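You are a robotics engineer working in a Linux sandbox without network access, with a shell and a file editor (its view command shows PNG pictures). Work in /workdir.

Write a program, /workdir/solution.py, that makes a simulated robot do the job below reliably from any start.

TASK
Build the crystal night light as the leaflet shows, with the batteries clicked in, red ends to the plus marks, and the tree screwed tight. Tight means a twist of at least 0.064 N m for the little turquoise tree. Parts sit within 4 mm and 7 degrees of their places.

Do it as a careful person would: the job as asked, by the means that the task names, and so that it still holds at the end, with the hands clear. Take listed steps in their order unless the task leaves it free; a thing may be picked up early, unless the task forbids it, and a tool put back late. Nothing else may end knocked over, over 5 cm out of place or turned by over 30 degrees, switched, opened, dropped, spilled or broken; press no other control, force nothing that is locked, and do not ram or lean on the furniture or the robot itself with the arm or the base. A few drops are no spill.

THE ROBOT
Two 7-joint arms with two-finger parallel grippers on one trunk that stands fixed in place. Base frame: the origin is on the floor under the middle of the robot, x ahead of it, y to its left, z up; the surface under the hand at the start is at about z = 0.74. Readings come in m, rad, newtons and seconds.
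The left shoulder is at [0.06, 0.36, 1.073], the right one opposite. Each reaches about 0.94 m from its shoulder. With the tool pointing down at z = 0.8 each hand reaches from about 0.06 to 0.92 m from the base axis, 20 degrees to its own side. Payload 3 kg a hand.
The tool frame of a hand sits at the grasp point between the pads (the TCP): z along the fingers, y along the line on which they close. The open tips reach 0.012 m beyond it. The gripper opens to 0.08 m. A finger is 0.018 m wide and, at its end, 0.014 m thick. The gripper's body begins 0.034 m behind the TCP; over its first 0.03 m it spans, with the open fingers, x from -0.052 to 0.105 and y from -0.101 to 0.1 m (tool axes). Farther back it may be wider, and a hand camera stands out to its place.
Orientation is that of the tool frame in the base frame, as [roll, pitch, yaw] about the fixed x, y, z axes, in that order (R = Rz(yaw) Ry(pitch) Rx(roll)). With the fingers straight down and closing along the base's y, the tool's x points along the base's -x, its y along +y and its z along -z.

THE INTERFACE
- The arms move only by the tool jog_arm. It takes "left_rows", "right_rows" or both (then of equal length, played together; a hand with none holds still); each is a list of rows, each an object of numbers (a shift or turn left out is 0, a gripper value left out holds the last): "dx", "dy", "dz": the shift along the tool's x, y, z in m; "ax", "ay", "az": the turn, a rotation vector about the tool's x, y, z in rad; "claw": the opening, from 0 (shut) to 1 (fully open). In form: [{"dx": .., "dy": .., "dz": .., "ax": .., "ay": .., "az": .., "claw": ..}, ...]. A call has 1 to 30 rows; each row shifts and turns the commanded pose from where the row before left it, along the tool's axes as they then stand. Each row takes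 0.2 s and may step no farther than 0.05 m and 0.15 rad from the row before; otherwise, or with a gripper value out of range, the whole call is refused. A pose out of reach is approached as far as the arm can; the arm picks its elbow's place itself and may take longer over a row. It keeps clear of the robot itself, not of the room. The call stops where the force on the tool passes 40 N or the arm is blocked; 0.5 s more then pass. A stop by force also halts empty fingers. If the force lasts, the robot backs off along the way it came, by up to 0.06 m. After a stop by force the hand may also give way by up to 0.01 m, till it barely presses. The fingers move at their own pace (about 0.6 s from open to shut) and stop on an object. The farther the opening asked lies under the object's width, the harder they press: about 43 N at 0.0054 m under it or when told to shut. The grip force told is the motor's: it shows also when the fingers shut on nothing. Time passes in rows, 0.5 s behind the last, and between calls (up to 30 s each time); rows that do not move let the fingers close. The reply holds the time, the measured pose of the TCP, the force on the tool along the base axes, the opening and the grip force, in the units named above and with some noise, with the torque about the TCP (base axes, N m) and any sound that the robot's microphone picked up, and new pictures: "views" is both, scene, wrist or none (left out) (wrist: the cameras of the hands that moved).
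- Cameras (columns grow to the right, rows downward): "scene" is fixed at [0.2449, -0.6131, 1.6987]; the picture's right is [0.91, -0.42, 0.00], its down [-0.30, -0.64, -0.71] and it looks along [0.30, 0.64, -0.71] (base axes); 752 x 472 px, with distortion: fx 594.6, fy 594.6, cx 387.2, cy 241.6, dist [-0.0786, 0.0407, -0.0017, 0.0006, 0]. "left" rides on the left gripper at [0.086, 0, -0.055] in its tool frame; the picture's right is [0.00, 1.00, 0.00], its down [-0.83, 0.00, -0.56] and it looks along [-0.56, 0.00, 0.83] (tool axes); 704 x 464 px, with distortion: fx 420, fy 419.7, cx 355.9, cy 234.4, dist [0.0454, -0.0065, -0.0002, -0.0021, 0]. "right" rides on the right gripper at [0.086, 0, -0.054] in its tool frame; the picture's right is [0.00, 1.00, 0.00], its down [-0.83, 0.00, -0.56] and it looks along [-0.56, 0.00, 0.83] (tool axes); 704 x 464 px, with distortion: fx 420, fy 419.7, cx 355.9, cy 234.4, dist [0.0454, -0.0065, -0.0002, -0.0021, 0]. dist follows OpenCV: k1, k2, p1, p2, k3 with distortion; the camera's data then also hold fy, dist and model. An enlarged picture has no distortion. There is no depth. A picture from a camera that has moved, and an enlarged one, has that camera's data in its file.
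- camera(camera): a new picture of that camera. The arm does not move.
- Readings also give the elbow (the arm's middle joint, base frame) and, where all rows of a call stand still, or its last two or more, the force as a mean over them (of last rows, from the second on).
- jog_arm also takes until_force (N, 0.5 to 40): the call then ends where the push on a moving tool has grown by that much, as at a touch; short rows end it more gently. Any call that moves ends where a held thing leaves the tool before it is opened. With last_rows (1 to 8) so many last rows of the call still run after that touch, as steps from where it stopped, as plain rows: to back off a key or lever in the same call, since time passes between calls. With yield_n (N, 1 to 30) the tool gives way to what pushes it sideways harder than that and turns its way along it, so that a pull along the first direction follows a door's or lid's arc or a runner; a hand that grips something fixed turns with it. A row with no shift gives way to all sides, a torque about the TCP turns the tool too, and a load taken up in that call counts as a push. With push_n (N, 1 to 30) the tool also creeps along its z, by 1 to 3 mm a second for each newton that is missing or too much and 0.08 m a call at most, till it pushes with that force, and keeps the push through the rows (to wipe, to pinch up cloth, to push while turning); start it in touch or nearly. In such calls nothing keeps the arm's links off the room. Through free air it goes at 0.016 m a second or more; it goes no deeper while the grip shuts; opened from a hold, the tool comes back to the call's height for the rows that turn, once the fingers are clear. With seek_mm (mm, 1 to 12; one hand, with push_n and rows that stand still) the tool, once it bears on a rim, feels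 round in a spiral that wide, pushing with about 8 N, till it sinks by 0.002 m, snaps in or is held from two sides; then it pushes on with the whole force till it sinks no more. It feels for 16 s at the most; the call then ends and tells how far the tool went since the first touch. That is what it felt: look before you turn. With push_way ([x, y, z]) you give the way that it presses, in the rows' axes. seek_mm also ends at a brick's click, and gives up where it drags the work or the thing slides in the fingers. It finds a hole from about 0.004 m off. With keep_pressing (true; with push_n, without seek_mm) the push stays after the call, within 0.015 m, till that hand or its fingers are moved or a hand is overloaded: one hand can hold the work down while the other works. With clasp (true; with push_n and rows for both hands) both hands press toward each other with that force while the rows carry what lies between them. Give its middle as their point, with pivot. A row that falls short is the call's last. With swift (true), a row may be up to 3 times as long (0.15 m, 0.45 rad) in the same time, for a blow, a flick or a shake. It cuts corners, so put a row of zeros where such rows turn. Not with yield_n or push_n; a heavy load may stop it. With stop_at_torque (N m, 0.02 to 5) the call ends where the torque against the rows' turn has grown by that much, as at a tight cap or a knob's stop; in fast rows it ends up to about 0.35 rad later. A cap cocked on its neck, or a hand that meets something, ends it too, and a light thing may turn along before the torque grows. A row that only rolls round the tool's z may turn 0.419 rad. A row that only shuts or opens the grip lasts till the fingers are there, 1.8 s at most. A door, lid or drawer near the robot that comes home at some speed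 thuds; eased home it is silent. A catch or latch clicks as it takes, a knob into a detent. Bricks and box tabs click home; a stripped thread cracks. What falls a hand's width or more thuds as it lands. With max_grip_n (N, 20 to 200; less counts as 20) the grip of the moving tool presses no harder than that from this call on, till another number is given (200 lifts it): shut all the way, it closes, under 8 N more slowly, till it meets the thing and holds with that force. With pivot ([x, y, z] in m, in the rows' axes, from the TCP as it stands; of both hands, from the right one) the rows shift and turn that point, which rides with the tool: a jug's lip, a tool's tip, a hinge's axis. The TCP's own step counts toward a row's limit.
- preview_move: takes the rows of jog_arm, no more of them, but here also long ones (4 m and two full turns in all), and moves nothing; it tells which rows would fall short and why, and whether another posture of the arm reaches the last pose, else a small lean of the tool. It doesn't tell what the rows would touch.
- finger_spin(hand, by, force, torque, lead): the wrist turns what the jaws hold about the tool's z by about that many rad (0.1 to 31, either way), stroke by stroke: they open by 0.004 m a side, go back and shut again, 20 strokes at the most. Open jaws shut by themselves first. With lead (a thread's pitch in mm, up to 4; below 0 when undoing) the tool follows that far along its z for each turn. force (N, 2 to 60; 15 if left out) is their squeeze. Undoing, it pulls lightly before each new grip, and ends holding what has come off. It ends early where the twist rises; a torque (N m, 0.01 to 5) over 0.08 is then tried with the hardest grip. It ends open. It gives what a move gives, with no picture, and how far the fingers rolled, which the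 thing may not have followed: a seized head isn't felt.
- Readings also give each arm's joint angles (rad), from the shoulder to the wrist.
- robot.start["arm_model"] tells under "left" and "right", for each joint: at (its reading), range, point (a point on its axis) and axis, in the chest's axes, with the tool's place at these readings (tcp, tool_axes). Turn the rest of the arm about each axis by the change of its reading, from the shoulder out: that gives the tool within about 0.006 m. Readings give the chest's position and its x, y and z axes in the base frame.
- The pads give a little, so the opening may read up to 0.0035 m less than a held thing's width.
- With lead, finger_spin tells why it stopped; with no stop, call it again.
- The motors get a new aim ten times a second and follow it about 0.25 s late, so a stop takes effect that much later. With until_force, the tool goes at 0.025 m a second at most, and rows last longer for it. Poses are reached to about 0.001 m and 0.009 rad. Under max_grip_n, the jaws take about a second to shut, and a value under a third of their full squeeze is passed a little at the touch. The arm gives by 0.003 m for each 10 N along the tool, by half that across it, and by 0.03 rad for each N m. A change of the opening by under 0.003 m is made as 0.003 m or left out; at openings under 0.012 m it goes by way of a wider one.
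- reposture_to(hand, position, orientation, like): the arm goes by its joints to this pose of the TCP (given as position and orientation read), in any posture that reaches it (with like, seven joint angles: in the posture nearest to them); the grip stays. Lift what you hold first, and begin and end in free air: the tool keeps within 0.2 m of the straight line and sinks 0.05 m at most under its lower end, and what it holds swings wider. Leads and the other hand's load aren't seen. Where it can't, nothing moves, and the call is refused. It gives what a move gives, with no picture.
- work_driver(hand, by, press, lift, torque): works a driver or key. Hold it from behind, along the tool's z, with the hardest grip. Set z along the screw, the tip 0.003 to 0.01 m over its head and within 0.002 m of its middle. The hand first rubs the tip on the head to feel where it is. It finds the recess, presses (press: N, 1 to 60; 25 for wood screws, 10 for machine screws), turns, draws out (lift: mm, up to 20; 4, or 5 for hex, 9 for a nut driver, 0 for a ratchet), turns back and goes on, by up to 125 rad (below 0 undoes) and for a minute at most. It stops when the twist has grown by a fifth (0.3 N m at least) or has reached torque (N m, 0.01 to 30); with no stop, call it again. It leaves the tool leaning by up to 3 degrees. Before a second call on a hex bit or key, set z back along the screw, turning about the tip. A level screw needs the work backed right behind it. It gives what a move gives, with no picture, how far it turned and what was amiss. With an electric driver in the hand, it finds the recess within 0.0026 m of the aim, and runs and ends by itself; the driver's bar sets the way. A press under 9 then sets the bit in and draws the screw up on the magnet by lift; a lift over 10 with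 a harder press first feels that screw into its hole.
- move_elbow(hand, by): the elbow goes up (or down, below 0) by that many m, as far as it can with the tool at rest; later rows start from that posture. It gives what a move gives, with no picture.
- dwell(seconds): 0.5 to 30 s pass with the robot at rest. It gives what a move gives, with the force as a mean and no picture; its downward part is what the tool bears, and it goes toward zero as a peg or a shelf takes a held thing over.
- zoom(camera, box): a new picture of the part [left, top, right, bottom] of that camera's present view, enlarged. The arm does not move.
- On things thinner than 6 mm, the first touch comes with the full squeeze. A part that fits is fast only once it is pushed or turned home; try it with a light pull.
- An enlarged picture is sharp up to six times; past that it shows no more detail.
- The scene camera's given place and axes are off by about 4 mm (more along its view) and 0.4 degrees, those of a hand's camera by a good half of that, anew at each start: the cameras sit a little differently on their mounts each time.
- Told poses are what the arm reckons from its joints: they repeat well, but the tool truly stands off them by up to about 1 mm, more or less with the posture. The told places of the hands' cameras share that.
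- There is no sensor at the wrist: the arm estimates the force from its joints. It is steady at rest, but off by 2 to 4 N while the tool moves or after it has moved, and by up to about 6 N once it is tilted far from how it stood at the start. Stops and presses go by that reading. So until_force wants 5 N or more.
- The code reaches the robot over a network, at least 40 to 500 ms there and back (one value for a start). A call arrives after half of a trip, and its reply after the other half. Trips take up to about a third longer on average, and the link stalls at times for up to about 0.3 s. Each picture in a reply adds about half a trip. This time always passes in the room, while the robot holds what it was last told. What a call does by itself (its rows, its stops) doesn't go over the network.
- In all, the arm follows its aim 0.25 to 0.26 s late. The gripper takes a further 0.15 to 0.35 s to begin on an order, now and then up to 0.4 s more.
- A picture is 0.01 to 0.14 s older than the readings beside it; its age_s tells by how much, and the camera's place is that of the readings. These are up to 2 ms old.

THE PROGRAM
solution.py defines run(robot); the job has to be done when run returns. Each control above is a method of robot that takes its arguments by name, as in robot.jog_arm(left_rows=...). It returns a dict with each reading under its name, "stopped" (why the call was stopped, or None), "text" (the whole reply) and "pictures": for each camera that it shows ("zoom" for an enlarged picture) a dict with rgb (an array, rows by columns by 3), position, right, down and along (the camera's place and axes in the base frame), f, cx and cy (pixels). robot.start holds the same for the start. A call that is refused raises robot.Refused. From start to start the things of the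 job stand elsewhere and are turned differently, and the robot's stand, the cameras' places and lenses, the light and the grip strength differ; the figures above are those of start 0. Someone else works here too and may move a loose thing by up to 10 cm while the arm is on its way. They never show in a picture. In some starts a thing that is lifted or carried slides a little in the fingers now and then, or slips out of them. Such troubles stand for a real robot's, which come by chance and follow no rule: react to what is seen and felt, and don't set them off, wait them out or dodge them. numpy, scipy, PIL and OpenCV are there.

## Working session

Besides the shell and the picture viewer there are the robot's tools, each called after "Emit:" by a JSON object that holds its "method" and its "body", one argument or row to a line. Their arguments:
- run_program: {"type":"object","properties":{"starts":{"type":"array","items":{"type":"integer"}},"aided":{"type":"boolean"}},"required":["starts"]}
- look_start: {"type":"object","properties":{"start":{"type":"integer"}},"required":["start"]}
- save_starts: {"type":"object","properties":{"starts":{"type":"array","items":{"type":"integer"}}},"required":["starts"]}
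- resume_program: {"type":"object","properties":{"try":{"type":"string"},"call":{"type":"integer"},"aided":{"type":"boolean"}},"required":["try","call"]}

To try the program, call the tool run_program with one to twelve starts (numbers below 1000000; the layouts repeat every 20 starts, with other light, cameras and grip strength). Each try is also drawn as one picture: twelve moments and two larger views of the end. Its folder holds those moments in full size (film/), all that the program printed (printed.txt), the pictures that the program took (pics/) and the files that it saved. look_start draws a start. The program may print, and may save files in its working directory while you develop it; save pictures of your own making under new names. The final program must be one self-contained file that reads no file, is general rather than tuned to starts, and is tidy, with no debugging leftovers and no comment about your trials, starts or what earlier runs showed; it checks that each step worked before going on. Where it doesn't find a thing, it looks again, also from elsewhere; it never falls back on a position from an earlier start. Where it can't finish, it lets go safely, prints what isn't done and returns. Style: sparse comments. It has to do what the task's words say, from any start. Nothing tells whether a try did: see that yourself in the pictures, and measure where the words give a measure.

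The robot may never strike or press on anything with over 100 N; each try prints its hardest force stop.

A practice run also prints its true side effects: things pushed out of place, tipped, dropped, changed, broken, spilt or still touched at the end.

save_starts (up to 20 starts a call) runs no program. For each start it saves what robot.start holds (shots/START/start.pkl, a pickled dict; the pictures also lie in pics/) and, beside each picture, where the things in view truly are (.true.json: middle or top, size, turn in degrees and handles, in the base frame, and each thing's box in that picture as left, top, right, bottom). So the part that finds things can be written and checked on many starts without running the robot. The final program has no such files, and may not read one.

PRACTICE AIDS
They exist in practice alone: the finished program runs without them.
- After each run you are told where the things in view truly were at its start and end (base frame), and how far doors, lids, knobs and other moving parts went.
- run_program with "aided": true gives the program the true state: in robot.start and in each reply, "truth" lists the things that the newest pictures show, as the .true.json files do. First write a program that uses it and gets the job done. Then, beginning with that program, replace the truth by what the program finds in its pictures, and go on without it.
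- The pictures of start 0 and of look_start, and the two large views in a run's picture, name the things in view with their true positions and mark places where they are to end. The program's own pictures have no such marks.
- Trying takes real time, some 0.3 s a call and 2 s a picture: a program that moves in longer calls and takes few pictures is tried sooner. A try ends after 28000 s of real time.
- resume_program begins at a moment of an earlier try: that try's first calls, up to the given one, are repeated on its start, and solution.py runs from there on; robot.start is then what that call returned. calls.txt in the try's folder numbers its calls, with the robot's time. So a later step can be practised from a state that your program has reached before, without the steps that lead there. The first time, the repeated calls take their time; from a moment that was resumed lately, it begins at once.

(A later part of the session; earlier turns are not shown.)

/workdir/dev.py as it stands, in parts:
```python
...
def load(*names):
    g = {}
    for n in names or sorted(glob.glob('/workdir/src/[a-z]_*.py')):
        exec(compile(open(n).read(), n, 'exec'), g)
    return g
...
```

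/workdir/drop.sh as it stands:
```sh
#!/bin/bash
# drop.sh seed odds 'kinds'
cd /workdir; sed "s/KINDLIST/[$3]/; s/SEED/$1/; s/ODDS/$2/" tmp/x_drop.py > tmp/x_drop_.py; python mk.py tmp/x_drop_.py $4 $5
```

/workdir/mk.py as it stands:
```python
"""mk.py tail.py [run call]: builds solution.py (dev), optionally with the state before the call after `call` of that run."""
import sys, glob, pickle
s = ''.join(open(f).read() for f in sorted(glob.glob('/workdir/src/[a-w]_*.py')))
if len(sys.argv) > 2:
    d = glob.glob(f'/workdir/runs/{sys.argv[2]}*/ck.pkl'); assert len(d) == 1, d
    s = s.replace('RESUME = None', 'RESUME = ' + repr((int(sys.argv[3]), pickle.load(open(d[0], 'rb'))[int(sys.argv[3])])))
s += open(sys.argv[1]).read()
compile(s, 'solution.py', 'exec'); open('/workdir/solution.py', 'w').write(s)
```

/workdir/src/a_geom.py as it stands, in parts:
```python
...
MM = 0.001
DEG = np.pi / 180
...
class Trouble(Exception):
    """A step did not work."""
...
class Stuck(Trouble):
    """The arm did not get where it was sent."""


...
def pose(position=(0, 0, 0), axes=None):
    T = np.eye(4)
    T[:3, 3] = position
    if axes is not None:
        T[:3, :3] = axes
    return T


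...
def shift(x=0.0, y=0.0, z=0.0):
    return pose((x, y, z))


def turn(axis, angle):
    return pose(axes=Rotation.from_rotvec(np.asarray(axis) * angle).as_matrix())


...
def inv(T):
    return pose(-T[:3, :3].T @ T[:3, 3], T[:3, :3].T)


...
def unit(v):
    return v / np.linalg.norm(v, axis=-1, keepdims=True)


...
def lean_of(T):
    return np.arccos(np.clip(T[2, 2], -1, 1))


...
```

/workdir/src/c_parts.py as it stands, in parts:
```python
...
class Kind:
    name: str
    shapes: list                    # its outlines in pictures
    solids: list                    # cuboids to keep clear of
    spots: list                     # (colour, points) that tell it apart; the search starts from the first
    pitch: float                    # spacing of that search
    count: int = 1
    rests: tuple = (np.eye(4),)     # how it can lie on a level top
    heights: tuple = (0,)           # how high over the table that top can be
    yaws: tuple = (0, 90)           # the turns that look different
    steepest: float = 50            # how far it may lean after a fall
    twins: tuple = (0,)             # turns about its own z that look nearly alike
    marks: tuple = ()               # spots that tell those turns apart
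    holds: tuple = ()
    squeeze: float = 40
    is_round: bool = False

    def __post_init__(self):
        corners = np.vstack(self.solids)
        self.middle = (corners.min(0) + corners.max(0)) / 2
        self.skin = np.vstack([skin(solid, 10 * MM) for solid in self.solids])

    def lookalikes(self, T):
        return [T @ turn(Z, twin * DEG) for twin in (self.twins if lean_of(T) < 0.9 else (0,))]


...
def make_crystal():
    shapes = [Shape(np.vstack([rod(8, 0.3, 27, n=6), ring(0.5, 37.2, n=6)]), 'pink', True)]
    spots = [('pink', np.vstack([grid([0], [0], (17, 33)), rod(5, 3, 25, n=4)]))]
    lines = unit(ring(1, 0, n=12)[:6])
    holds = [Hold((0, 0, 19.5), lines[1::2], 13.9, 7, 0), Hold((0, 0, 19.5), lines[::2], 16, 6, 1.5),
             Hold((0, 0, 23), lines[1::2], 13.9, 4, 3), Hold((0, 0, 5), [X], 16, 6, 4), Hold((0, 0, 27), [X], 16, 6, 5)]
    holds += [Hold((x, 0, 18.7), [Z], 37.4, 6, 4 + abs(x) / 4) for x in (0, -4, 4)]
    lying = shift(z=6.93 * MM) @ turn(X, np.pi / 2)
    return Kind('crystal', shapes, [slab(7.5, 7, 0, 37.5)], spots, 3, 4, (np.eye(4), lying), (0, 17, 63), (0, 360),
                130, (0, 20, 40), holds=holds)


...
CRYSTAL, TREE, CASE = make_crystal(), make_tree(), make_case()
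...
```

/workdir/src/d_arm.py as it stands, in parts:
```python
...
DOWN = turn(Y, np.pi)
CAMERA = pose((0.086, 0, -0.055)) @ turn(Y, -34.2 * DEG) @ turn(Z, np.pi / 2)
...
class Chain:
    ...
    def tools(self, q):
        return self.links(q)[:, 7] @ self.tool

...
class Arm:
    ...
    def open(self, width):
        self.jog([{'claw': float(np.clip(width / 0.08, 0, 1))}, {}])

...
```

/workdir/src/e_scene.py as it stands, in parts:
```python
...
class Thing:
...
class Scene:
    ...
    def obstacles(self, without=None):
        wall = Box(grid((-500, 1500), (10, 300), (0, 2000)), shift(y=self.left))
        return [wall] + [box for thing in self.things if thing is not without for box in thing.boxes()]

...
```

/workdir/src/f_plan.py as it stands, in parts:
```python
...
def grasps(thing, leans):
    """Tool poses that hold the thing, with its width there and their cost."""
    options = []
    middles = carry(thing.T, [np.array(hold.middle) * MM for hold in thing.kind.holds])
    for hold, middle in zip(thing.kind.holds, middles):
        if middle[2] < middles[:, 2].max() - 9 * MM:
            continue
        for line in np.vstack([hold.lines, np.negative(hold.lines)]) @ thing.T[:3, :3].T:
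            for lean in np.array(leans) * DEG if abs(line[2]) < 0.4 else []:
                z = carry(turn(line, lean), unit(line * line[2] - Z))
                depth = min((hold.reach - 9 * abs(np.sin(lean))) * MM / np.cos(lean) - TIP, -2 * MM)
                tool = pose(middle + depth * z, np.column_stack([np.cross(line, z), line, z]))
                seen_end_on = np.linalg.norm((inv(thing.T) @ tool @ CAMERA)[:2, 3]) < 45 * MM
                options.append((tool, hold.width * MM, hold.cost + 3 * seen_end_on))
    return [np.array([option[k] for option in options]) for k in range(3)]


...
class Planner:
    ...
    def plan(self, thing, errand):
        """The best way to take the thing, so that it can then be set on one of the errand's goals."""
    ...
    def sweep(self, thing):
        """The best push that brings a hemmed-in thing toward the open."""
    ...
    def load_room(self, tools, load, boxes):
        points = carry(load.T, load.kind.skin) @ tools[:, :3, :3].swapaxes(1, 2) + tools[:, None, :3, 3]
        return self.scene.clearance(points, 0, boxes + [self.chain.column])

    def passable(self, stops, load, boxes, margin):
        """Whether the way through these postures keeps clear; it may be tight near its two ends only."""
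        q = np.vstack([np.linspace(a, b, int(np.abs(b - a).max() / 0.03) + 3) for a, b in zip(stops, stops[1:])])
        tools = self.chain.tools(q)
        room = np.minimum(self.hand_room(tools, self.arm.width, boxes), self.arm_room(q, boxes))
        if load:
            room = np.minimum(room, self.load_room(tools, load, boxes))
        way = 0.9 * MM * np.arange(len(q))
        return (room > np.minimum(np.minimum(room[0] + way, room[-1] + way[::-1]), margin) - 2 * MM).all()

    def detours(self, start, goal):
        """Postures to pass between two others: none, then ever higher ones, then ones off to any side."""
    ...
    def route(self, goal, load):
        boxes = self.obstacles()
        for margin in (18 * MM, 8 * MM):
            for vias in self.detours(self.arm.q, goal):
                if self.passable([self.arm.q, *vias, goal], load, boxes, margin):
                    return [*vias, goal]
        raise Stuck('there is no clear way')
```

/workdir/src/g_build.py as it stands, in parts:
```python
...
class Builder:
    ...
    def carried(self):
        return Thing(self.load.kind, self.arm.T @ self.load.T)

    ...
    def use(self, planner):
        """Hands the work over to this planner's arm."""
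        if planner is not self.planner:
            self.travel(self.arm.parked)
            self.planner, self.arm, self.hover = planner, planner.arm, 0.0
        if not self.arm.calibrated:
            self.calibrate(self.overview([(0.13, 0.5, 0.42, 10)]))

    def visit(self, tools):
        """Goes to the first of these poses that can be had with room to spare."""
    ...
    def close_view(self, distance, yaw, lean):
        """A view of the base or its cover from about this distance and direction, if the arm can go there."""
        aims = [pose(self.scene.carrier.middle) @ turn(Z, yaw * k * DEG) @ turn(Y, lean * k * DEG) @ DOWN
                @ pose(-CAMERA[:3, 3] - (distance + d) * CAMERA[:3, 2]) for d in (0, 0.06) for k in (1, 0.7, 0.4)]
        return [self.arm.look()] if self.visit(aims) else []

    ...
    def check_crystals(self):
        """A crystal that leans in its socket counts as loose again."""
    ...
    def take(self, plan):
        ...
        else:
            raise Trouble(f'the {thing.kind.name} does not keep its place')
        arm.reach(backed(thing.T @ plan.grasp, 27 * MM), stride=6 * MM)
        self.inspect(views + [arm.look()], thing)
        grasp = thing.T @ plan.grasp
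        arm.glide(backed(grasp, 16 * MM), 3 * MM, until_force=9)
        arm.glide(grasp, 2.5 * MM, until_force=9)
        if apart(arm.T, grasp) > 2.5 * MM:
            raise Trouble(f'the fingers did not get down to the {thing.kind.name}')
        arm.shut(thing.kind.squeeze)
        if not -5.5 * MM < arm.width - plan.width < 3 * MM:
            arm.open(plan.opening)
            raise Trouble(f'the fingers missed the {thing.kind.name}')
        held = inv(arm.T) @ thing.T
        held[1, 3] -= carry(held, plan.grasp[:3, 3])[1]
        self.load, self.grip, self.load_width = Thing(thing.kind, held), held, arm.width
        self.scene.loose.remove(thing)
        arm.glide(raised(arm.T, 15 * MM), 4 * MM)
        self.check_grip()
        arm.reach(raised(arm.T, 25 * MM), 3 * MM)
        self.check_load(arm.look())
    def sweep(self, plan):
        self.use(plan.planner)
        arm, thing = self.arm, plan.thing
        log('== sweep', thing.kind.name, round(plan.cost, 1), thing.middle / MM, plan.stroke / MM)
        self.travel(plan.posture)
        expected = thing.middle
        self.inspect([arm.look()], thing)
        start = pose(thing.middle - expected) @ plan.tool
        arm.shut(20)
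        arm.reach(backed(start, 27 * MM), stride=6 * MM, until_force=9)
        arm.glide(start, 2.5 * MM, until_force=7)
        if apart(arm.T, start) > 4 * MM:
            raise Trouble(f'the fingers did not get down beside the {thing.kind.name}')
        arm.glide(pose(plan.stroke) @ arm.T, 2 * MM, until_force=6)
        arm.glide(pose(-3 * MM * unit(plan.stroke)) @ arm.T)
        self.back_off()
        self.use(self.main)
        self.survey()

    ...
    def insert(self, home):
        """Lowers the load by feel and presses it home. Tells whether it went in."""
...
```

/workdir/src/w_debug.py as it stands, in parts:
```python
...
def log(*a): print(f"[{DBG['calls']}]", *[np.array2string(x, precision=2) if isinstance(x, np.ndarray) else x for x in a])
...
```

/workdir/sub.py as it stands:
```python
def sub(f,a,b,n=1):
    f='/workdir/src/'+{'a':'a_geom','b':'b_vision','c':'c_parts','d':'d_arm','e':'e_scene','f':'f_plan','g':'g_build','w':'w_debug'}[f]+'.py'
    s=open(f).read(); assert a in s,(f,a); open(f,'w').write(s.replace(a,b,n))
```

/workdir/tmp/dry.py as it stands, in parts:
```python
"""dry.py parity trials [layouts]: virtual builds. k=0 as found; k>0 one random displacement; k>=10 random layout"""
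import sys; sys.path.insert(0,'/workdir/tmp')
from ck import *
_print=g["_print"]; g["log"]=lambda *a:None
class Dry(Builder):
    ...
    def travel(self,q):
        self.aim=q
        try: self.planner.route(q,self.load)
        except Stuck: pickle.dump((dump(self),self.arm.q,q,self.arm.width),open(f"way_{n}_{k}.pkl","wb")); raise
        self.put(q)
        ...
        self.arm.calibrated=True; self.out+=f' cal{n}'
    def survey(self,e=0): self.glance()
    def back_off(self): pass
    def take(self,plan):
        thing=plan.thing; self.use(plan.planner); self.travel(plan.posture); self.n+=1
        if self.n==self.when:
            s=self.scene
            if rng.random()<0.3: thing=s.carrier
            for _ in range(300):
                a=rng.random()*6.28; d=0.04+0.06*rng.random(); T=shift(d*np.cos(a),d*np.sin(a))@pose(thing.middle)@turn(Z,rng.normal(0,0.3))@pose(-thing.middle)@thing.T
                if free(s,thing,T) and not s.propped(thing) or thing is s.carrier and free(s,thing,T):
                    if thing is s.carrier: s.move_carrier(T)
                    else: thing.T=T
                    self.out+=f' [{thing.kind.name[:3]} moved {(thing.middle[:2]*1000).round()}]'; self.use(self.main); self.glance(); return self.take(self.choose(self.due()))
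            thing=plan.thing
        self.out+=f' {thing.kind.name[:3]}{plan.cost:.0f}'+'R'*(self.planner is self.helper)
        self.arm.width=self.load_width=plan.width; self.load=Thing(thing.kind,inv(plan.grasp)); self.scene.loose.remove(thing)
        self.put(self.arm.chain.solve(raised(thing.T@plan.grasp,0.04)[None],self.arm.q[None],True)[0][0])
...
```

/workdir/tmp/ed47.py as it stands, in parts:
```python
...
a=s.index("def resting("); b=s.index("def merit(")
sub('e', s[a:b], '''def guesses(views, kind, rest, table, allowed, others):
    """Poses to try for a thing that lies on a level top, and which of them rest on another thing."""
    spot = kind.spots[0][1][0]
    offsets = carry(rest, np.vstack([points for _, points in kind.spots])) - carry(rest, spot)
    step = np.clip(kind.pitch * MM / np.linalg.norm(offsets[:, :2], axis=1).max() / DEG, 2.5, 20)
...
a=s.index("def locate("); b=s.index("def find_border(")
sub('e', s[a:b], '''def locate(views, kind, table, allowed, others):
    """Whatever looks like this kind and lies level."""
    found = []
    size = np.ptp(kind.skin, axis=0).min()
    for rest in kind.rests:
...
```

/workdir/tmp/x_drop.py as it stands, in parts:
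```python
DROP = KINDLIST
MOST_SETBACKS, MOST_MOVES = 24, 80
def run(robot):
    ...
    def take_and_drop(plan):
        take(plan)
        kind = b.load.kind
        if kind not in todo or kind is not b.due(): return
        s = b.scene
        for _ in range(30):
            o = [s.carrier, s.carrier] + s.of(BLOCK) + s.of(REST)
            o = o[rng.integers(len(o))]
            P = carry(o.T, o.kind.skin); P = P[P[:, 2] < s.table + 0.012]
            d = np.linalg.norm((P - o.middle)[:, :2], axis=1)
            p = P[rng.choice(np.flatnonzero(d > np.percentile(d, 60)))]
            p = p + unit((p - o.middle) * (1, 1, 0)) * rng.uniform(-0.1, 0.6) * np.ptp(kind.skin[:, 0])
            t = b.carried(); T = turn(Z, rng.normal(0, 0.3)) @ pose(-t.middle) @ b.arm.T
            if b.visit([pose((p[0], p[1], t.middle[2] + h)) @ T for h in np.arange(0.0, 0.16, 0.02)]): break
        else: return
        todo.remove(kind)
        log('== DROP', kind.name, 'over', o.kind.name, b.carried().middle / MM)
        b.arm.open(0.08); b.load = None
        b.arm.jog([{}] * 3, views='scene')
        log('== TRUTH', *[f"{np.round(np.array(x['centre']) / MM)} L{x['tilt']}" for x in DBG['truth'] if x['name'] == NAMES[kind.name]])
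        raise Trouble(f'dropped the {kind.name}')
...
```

```bash
cd /workdir; cat > tmp/ed49.py <<'EOF'
import sys; sys.path.insert(0,'/workdir')
from sub import sub
sub('c', """    marks: tuple = ()               # spots that tell those turns apart
""", """    marks: tuple = ()               # spots that tell those turns apart
    flips: tuple = ()               # end-for-end turns that look nearly alike when it lies
""")
sub('c', """        return [T @ turn(Z, twin * DEG) for twin in (self.twins if lean_of(T) < 0.9 else (0,))]""",
"""        turns = [turn(Z, twin * DEG) for twin in self.twins] if lean_of(T) < 0.9 else [pose(), *self.flips]
        return [T @ turned for turned in turns]""")
sub('c', "130, (0, 20, 40), holds=holds)", "130, (0, 20, 40), flips=(shift(z=31 * MM) @ turn(Y, np.pi),), holds=holds)")
sub('f', """    options = []
    middles =""", """    options = []
    up = Z if any(map(lean_of, thing.kind.rests)) else thing.T[:3, 2]
    middles =""")
sub('f', "unit(line * line[2] - Z))", "unit(line * (line @ up) - up))")
sub('g', "raise Trouble(f'the fingers did not get down to", "raise Stuck(f'the fingers did not get down to")
sub('g', "raise Trouble(f'the fingers did not get down beside", "raise Stuck(f'the fingers did not get down beside")
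sub('g', "raise Trouble(f'the fingers missed", "raise Stuck(f'the fingers missed")
sub('a', '"""The arm did not get where it was sent."""', '"""The arm did not get where it was sent; another posture may do better."""')
sub('f', """    def passable(self, stops, load, boxes, margin):""", """    def passable(self, stops, load, boxes, margin, overhang):""")
sub('f', """            room = np.minimum(room, self.load_room(tools, load, boxes))
""", """            room = np.minimum(room, self.load_room(tools, load, boxes))
            ahead = tools[:, 0] @ np.r_[load.middle, 1]
            if not overhang and ahead.min() < min(ahead[0], ahead[-1], self.scene.front + 0.09) - 15 * MM:
                return False
""")
sub('f', """        boxes = self.obstacles()
        for margin in (18 * MM, 8 * MM):""", """        \"\"\"Postures that lead to the goal: with room to spare and the load over the table, if that can be had.\"\"\"
        boxes = self.obstacles()
        for margin, overhang in ((18 * MM, False), (18 * MM, True), (8 * MM, True))[not load:]:""")
sub('f', "load, boxes, margin):\n                    return", "load, boxes, margin, overhang):\n                    if overhang and load: log('overhang', margin)\n                    return")
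s=open('/workdir/tmp/x_drop.py').read()
s=s.replace("d > np.percentile","d >= np.percentile").replace("P[P[:, 2] < s.table + 0.012]","P[P[:, 2] < P[:, 2].min() + 0.012]").replace("            t = b.carried();","            if p[0] < s.front + 0.1 + 0.05 * (kind is CASE): continue\n            t = b.carried();")
s=s.replace("MOST_SETBACKS, MOST_MOVES = 24, 80","MOST_SETBACKS, MOST_MOVES = 13, 80")
open('/workdir/tmp/x_drop.py','w').write(s)
s=open('/workdir/tmp/dry.py').read()
s=s.replace('g["log"]=lambda *a:None','g["log"]=lambda *a: a[0]=="overhang" and setattr(b,"out",b.out+f" OVER{a[1]*1000:.0f}")')
s=s.replace("    def survey(self,e=0)","    def check_crystals(self): self.close_view(0.26,0,30)\n    def close_view(self,distance,yaw,lean):\n        if not self.visit([pose(self.scene.carrier.middle) @ turn(Z, yaw * k * DEG) @ turn(Y, lean * k * DEG) @ DOWN @ pose(-CAMERA[:3, 3] - (distance + d) * CAMERA[:3, 2]) for d in (0, 0.06) for k in (1, 0.7, 0.4)]): self.out+=' noclose'\n    def sweep(self,plan):\n        self.use(plan.planner); self.travel(plan.posture); plan.thing.T=pose(plan.stroke)@plan.thing.T; self.out+=' sweep'\n    def survey(self,e=0)")
s=s.replace("self.load=Thing(thing.kind,inv(plan.grasp));","self.load=Thing(thing.kind,inv(plan.grasp)); self.grip=self.load.T;")
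open('/workdir/tmp/dry.py','w').write(s)
EOF
python tmp/ed49.py; cd tmp; (timeout 560 python dry.py 0 '[0]' > d0.txt 2>&1 &); timeout 560 python dry.py 1 '[0]' > d1.txt 2>&1; sleep 15; cat d0.txt d1.txt | cut -c1-170
```

```text
0 0 ok 34s  bat2 bat4 bat9 boa2 cov1 cry1 cry2 cry2 cry2 tre5* tre1 cas1
2 0 ok 34s  bat5 bat6 cal4 bat8R boa3 cry5* cov5 cry1 cry1 cry2 cry3 tre4* tre1 cas1
4 0 ok 28s  bat2 bat3 bat7 boa2 cov1 cry1 cry1 cry2 cry2 tre4* tre1 cas2
6 0 ok 30s  bat2 bat3 cal4 bat13R boa4 cov1 cry1 cry1 cry3 cry3* cry10 tre4* tre1 cas1
8 0 ok 32s  bat2 bat3 bat7 boa1 cov1 cry1 cry1 cry1 cry2 tre4* tre1 cas1
10 0 ok 32s  bat2 bat4 bat10 boa2 cov1 cry1 cry1 cry1 cry1 tre4* tre1 cas1
12 0 ok 35s  bat2 bat3 bat4 boa2 cov1 cry1 cry1 cry1 cry1 tre5* tre1 cas1
14 0 ok 43s  bat1 bat3 bat5 boa2 cov1 cry1 cry1 cry1 cry2 tre5* tre1 cas1
16 0 ok 40s  bat2 bat6 bat8* bat3 boa3 cov1 cry1 cry1 cry2 cry3 tre4* tre1 cas2
1 0 ok 36s  bat5 bat6 bat9 boa4 cov1 cry1 cry1 cry2 cry3 tre4* tre1 cas1
3 0 ok 27s  bat2 bat3 bat8 boa2 cov1 cry1 cry1 cry2 cry3 tre4* tre1 cas1
5 0 ok 34s  bat2 bat3 bat7 boa3 cov1 cry1 cry1 cry1 cry3 tre4* tre1 cas2
7 0 ok 32s  bat2 bat5 bat9 boa5 cov2 cry1 cry2 cry3 cry3 tre1* tre6* tre2 cas2
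9 0 ok 29s  bat2 bat4 bat7 boa1 cov1 cry1 cry1 cry1 cry2 tre4* tre1 cas1
11 0 ok 32s  bat2 bat4 bat8 boa3 cov1 cry1 cry1 cry2 cry3 tre4* tre1 cas1
13 0 ok 37s  bat2 bat3 bat5 boa2 cov1 cry1 cry1 cry1 cry2 tre4* tre1 cas1
15 0 ok 34s  bat2 bat3 bat5 boa3 cov2 cry1 cry1 cry1 cry2 tre4* tre1 cas1
17 0 ok 40s  bat2 bat3 bat11 boa5 tre5* cov2 cry1 cry1 cry2 cry2 tre1 cas1
19 0 ok 30s  bat2 bat5 bat6 boa1 cov1 cry1 cry1 cry1 cry2 tre5* tre1 cas2
```

```bash
cd /workdir; tail -1 tmp/d0.txt | cut -c1-200; ./drop.sh 1 0.7 'BATTERY,BOARD,COVER,CRYSTAL,TREE,CASE'; grep -c overhang solution.py
```

```text
18 0 ok 49s  bat3 bat7* bat3 bat8* bat4 boa3 cov2 cry1 cry2 cry4 cry5 tre4* tre2 cas2
5
```

Emit:
{"method": "run_program", "body": {
  "starts": [0,3,4,5],
  "aided": true
}}

```text
start 0: the program ran to its end; ended at 962 s after 479 calls; force stops 0; side effects: none; picture: runs/037_start0/film.png
truly, at the start (base frame, m): weighted lamp base middle [0.592, 0.222, 0.764], turned 4.0 degrees; green lamp board middle [0.465, 0.427, 0.746], turned -149.0 degrees; lamp cover middle [0.618, 0.423, 0.775], turned -103.0 degrees; rose quartz crystal middle [0.413, 0.329, 0.759], turned 55.0 degrees; rose quartz crystal middle [0.393, 0.228, 0.759], turned -120.0 degrees; rose quartz crystal middle [0.734, 0.161, 0.759], turned -49.0 degrees; rose quartz crystal middle [0.572, -0.062, 0.759], turned 94.0 degrees; clear case middle [0.794, 0.472, 0.822], turned -51.0 degrees; blue battery middle [0.456, 0.142, 0.747], turned -29.0 degrees; blue battery middle [0.709, 0.01, 0.747], turned -71.0 degrees; blue battery middle [0.589, -0.025, 0.747], turned 12.0 degrees; little turquoise tree middle [0.464, 0.268, 0.761], turned -2.0 degrees; crystal block middle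 [0.606, 0.05, 0.748], turned -90.0 degrees; battery rest middle [0.476, 0.075, 0.748], turned -90.0 degrees; stand shelf middle [0.534, -0.215, 0.758], turned -90.0 degrees; stand shelf middle [0.456, -0.215, 0.758], turned -90.0 degrees
truly, at the end (base frame, m): weighted lamp base middle [0.592, 0.222, 0.764], turned 5.0 degrees; lamp cover middle [0.592, 0.222, 0.793], turned -85.0 degrees; rose quartz crystal middle [0.557, 0.252, 0.818], turned 34.0 degrees; rose quartz crystal middle [0.622, 0.257, 0.818], turned -145.0 degrees; rose quartz crystal middle [0.629, 0.192, 0.818], turned -25.0 degrees; rose quartz crystal middle [0.563, 0.186, 0.818], turned 95.0 degrees; clear case middle [0.592, 0.223, 0.84], turned -85.0 degrees; little turquoise tree middle [0.592, 0.222, 0.855], turned -129.0 degrees; stepped side middle [0.583, -0.601, 0.85], turned -90.0 degrees; stepped side middle [0.583, -0.649, 0.85], turned -90.0 degrees; walnut stand base middle [0.583, -0.45, 0.749], turned -90.0 degrees; orange carnelian tree middle [0.471, -0.715, 0.772], turned -90.0 degrees; slotted block middle [0.584, -0.625, 0.75], turned -90.0 degrees; purple amethyst tree middle [0.551, -0.715, 0.772], turned -90.0 degrees; leaflet middle [0.866, 0.158, 0.873], turned -91.0 degrees; crystal block middle [0.606, 0.05, 0.748], turned -90.0 degrees
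170 Setback: dropped the cover
346 Setback: dropped the tree

start 3: the program ran to its end; ended at 1052 s after 558 calls; force stops 0; side effects: lamp tree on the floor; picture: runs/037_start3/film.png
truly, at the start (base frame, m): weighted lamp base middle [0.378, 0.168, 0.764], turned 171.0 degrees; green lamp board middle [0.52, 0.217, 0.746], turned 89.0 degrees; lamp cover middle [0.481, 0.36, 0.775], turned 112.0 degrees; rose quartz crystal middle [0.429, -0.104, 0.759], turned -56.0 degrees; rose quartz crystal middle [0.468, -0.136, 0.759], turned 15.0 degrees; rose quartz crystal middle [0.564, 0.123, 0.759], turned -79.0 degrees; rose quartz crystal middle [0.592, -0.013, 0.759], turned -112.0 degrees; clear case middle [0.65, 0.417, 0.822], turned 41.0 degrees; blue battery middle [0.602, 0.062, 0.747], turned 62.0 degrees; blue battery middle [0.59, 0.225, 0.747], turned -18.0 degrees; blue battery middle [0.495, 0.106, 0.747], turned -80.0 degrees; little turquoise tree middle [0.314, -0.068, 0.761], turned 147.0 degrees; crystal block middle [0.506, 0.0, 0.748], turned -90.0 degrees; battery rest middle [0.376, 0.025, 0.748], turned -90.0 degrees; green sign middle [0.581, -0.265, 0.779], turned -90.0 degrees; stand shelf middle [0.512, -0.265, 0.758], turned -90.0 degrees
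truly, at the end (base frame, m): weighted lamp base middle [0.379, 0.168, 0.764], turned 171.0 degrees; lamp cover middle [0.379, 0.167, 0.793], turned 81.0 degrees; rose quartz crystal middle [0.417, 0.194, 0.818], turned -9.0 degrees; rose quartz crystal middle [0.342, 0.14, 0.818], turned -9.0 degrees; rose quartz crystal middle [0.406, 0.129, 0.818], turned -129.0 degrees; rose quartz crystal middle [0.353, 0.205, 0.818], turned 52.0 degrees; clear case middle [0.65, 0.417, 0.822], turned 41.0 degrees; stepped side middle [0.483, -0.651, 0.85], turned -90.0 degrees; stepped side middle [0.483, -0.699, 0.85], turned -90.0 degrees; walnut stand base middle [0.483, -0.5, 0.749], turned -90.0 degrees; slotted block middle [0.484, -0.675, 0.75], turned -90.0 degrees; purple amethyst tree middle [0.451, -0.765, 0.772], turned -90.0 degrees; stand shelf middle [0.434, -0.265, 0.758], turned -90.0 degrees; green sign middle [0.581, -0.265, 0.779], turned -90.0 degrees; leaflet middle [0.755, 0.024, 0.873], turned -86.0 degrees; stand shelf middle [0.512, -0.265, 0.758], turned -90.0 degrees
46 Setback: dropped the battery
166 Setback: dropped the board
249 Setback: dropped the crystal
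433 Setback: the tree is not where it was
448 Setback: the hands cannot get at the tree
460 Setback: no tree is seen
472 Setback: no tree is seen
484 Setback: the hands cannot get at the tree
496 Setback: no tree is seen
508 Setback: no tree is seen
520 Setback: no tree is seen
532 Setback: no tree is seen
544 Setback: no tree is seen
556 Setback: the hands cannot get at the tree

start 4: the program ran to its end; ended at 929 s after 552 calls; force stops 0; side effects: none; picture: runs/037_start4/film.png
truly, at the start (base frame, m): weighted lamp base middle [0.439, 0.157, 0.764], turned -103.0 degrees; green lamp board middle [0.415, 0.458, 0.746], turned 80.0 degrees; lamp cover middle [0.606, 0.41, 0.775], turned -125.0 degrees; rose quartz crystal middle [0.383, 0.266, 0.759], turned 158.0 degrees; rose quartz crystal middle [0.607, -0.031, 0.759], turned 101.0 degrees; rose quartz crystal middle [0.481, 0.262, 0.759], turned -150.0 degrees; rose quartz crystal middle [0.572, -0.103, 0.759], turned 137.0 degrees; clear case middle [0.789, 0.385, 0.822], turned 40.0 degrees; blue battery middle [0.384, 0.336, 0.747], turned -121.0 degrees; blue battery middle [0.587, 0.103, 0.747], turned 65.0 degrees; blue battery middle [0.573, 0.16, 0.747], turned 175.0 degrees; little turquoise tree middle [0.462, -0.087, 0.761], turned 12.0 degrees; green sign middle [0.581, -0.265, 0.779], turned -90.0 degrees; leaflet middle [0.747, 0.063, 0.873], turned -93.0 degrees; crystal block middle [0.506, 0.0, 0.748], turned -90.0 degrees; stand shelf middle [0.512, -0.265, 0.758], turned -90.0 degrees
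truly, at the end (base frame, m): weighted lamp base middle [0.439, 0.156, 0.764], turned -103.0 degrees; lamp cover middle [0.439, 0.157, 0.793], turned 167.0 degrees; rose quartz crystal middle [0.401, 0.132, 0.818], turned 166.0 degrees; rose quartz crystal middle [0.479, 0.181, 0.818], turned 108.0 degrees; rose quartz crystal middle [0.415, 0.196, 0.818], turned -133.0 degrees; rose quartz crystal middle [0.465, 0.117, 0.818], turned 167.0 degrees; clear case middle [0.789, 0.385, 0.822], turned 40.0 degrees; little turquoise tree middle [0.182, 0.008, 0.08], turned 174.0 degrees; stepped side middle [0.483, -0.651, 0.85], turned -90.0 degrees; stepped side middle [0.483, -0.699, 0.85], turned -90.0 degrees; walnut stand base middle [0.483, -0.5, 0.749], turned -90.0 degrees; slotted block middle [0.484, -0.675, 0.75], turned -90.0 degrees; leaflet middle [0.747, 0.063, 0.873], turned -93.0 degrees; purple amethyst tree middle [0.451, -0.765, 0.772], turned -90.0 degrees; stand shelf middle [0.434, -0.265, 0.758], turned -90.0 degrees; green sign middle [0.581, -0.265, 0.779], turned -90.0 degrees
45 Setback: dropped the battery
115 Setback: no battery is seen
171 Setback: dropped the board
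256 Setback: dropped the crystal
414 Setback: dropped the tree
454 Setback: no tree is seen
466 Setback: no tree is seen
478 Setback: no tree is seen
490 Setback: no tree is seen
502 Setback: no tree is seen
514 Setback: no tree is seen
526 Setback: no tree is seen
538 Setback: no tree is seen
550 Setback: no tree is seen

start 5: the program ran to its end; ended at 1503 s after 762 calls; force stops 0; side effects: none; picture: runs/037_start5/film.png
truly, at the start (base frame, m): weighted lamp base middle [0.36, 0.142, 0.764], turned -166.0 degrees; green lamp board middle [0.359, 0.361, 0.746], turned 141.0 degrees; lamp cover middle [0.496, 0.327, 0.775], turned -98.0 degrees; rose quartz crystal middle [0.638, 0.062, 0.759], turned -174.0 degrees; rose quartz crystal middle [0.381, -0.083, 0.759], turned 103.0 degrees; rose quartz crystal middle [0.5, 0.08, 0.759], turned 141.0 degrees; rose quartz crystal middle [0.535, 0.205, 0.759], turned -1.0 degrees; clear case middle [0.698, 0.441, 0.822], turned -95.0 degrees; blue battery middle [0.495, 0.209, 0.747], turned 102.0 degrees; blue battery middle [0.298, -0.04, 0.747], turned -57.0 degrees; blue battery middle [0.57, 0.081, 0.747], turned -79.0 degrees; little turquoise tree middle [0.457, -0.103, 0.761], turned -156.0 degrees; green sign middle [0.581, -0.265, 0.779], turned -90.0 degrees; stand shelf middle [0.512, -0.265, 0.758], turned -90.0 degrees; leaflet middle [0.781, 0.043, 0.873], turned -96.0 degrees; crystal block middle [0.506, 0.0, 0.748], turned -90.0 degrees
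truly, at the end (base frame, m): weighted lamp base middle [0.359, 0.142, 0.764], turned -167.0 degrees; lamp cover middle [0.358, 0.149, 0.796], turned -167.0 degrees; rose quartz crystal middle [0.383, 0.189, 0.819], turned 24.0 degrees; rose quartz crystal middle [0.334, 0.11, 0.821], turned 39.0 degrees; rose quartz crystal middle [0.334, 0.138, 0.817], turned 177.0 degrees; rose quartz crystal middle [0.398, 0.125, 0.821], turned -36.0 degrees; clear case middle [0.554, -0.113, 0.825], turned -138.0 degrees; little turquoise tree middle [0.358, 0.151, 0.857], turned -119.0 degrees; stepped side middle [0.483, -0.651, 0.85], turned -90.0 degrees; stepped side middle [0.483, -0.699, 0.85], turned -90.0 degrees; walnut stand base middle [0.483, -0.5, 0.749], turned -90.0 degrees; slotted block middle [0.484, -0.675, 0.75], turned -90.0 degrees; green sign middle [0.583, -0.285, 0.779], turned -91.0 degrees; purple amethyst tree middle [0.451, -0.765, 0.772], turned -90.0 degrees; stand shelf middle [0.435, -0.265, 0.758], turned -91.0 degrees; stand shelf middle [0.513, -0.266, 0.758], turned -90.0 degrees
55 Setback: dropped the battery
199 Setback: dropped the board
282 Setback: dropped the crystal
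383 Setback: the crystal is not in its place
411 Setback: the arm was stopped: stopped (left hand): the held thing left the tool; the commanded pose is now the measured one
505 Setback: dropped the tree
617 Setback: dropped the case
628 Setback: no crystal is seen
645 Setback: the crystal is not where it was
666 Setback: the crystal is not where it was
680 Setback: no crystal is seen
702 Setback: the crystal is not in the fingers as it was taken
715 Setback: the crystal is not where it was
760 Setback: the hands cannot get at the crystal
```

```bash
cd /workdir && wc -l src/*.py && ls runs | tail -20
```

```text
   147 src/a_geom.py
   224 src/b_vision.py
   180 src/c_parts.py
   217 src/d_arm.py
   290 src/e_scene.py
   227 src/f_plan.py
   605 src/g_build.py
    91 src/w_debug.py
  1981 total
031_start52
031_start53
032_start46
033_start46
034_start54
034_start55
034_start56
034_start57
034_start58
034_start59
034_start66
035_start66
036_start0
036_start1
036_start3
036_start4
037_start0
037_start3
037_start4
037_start5
```

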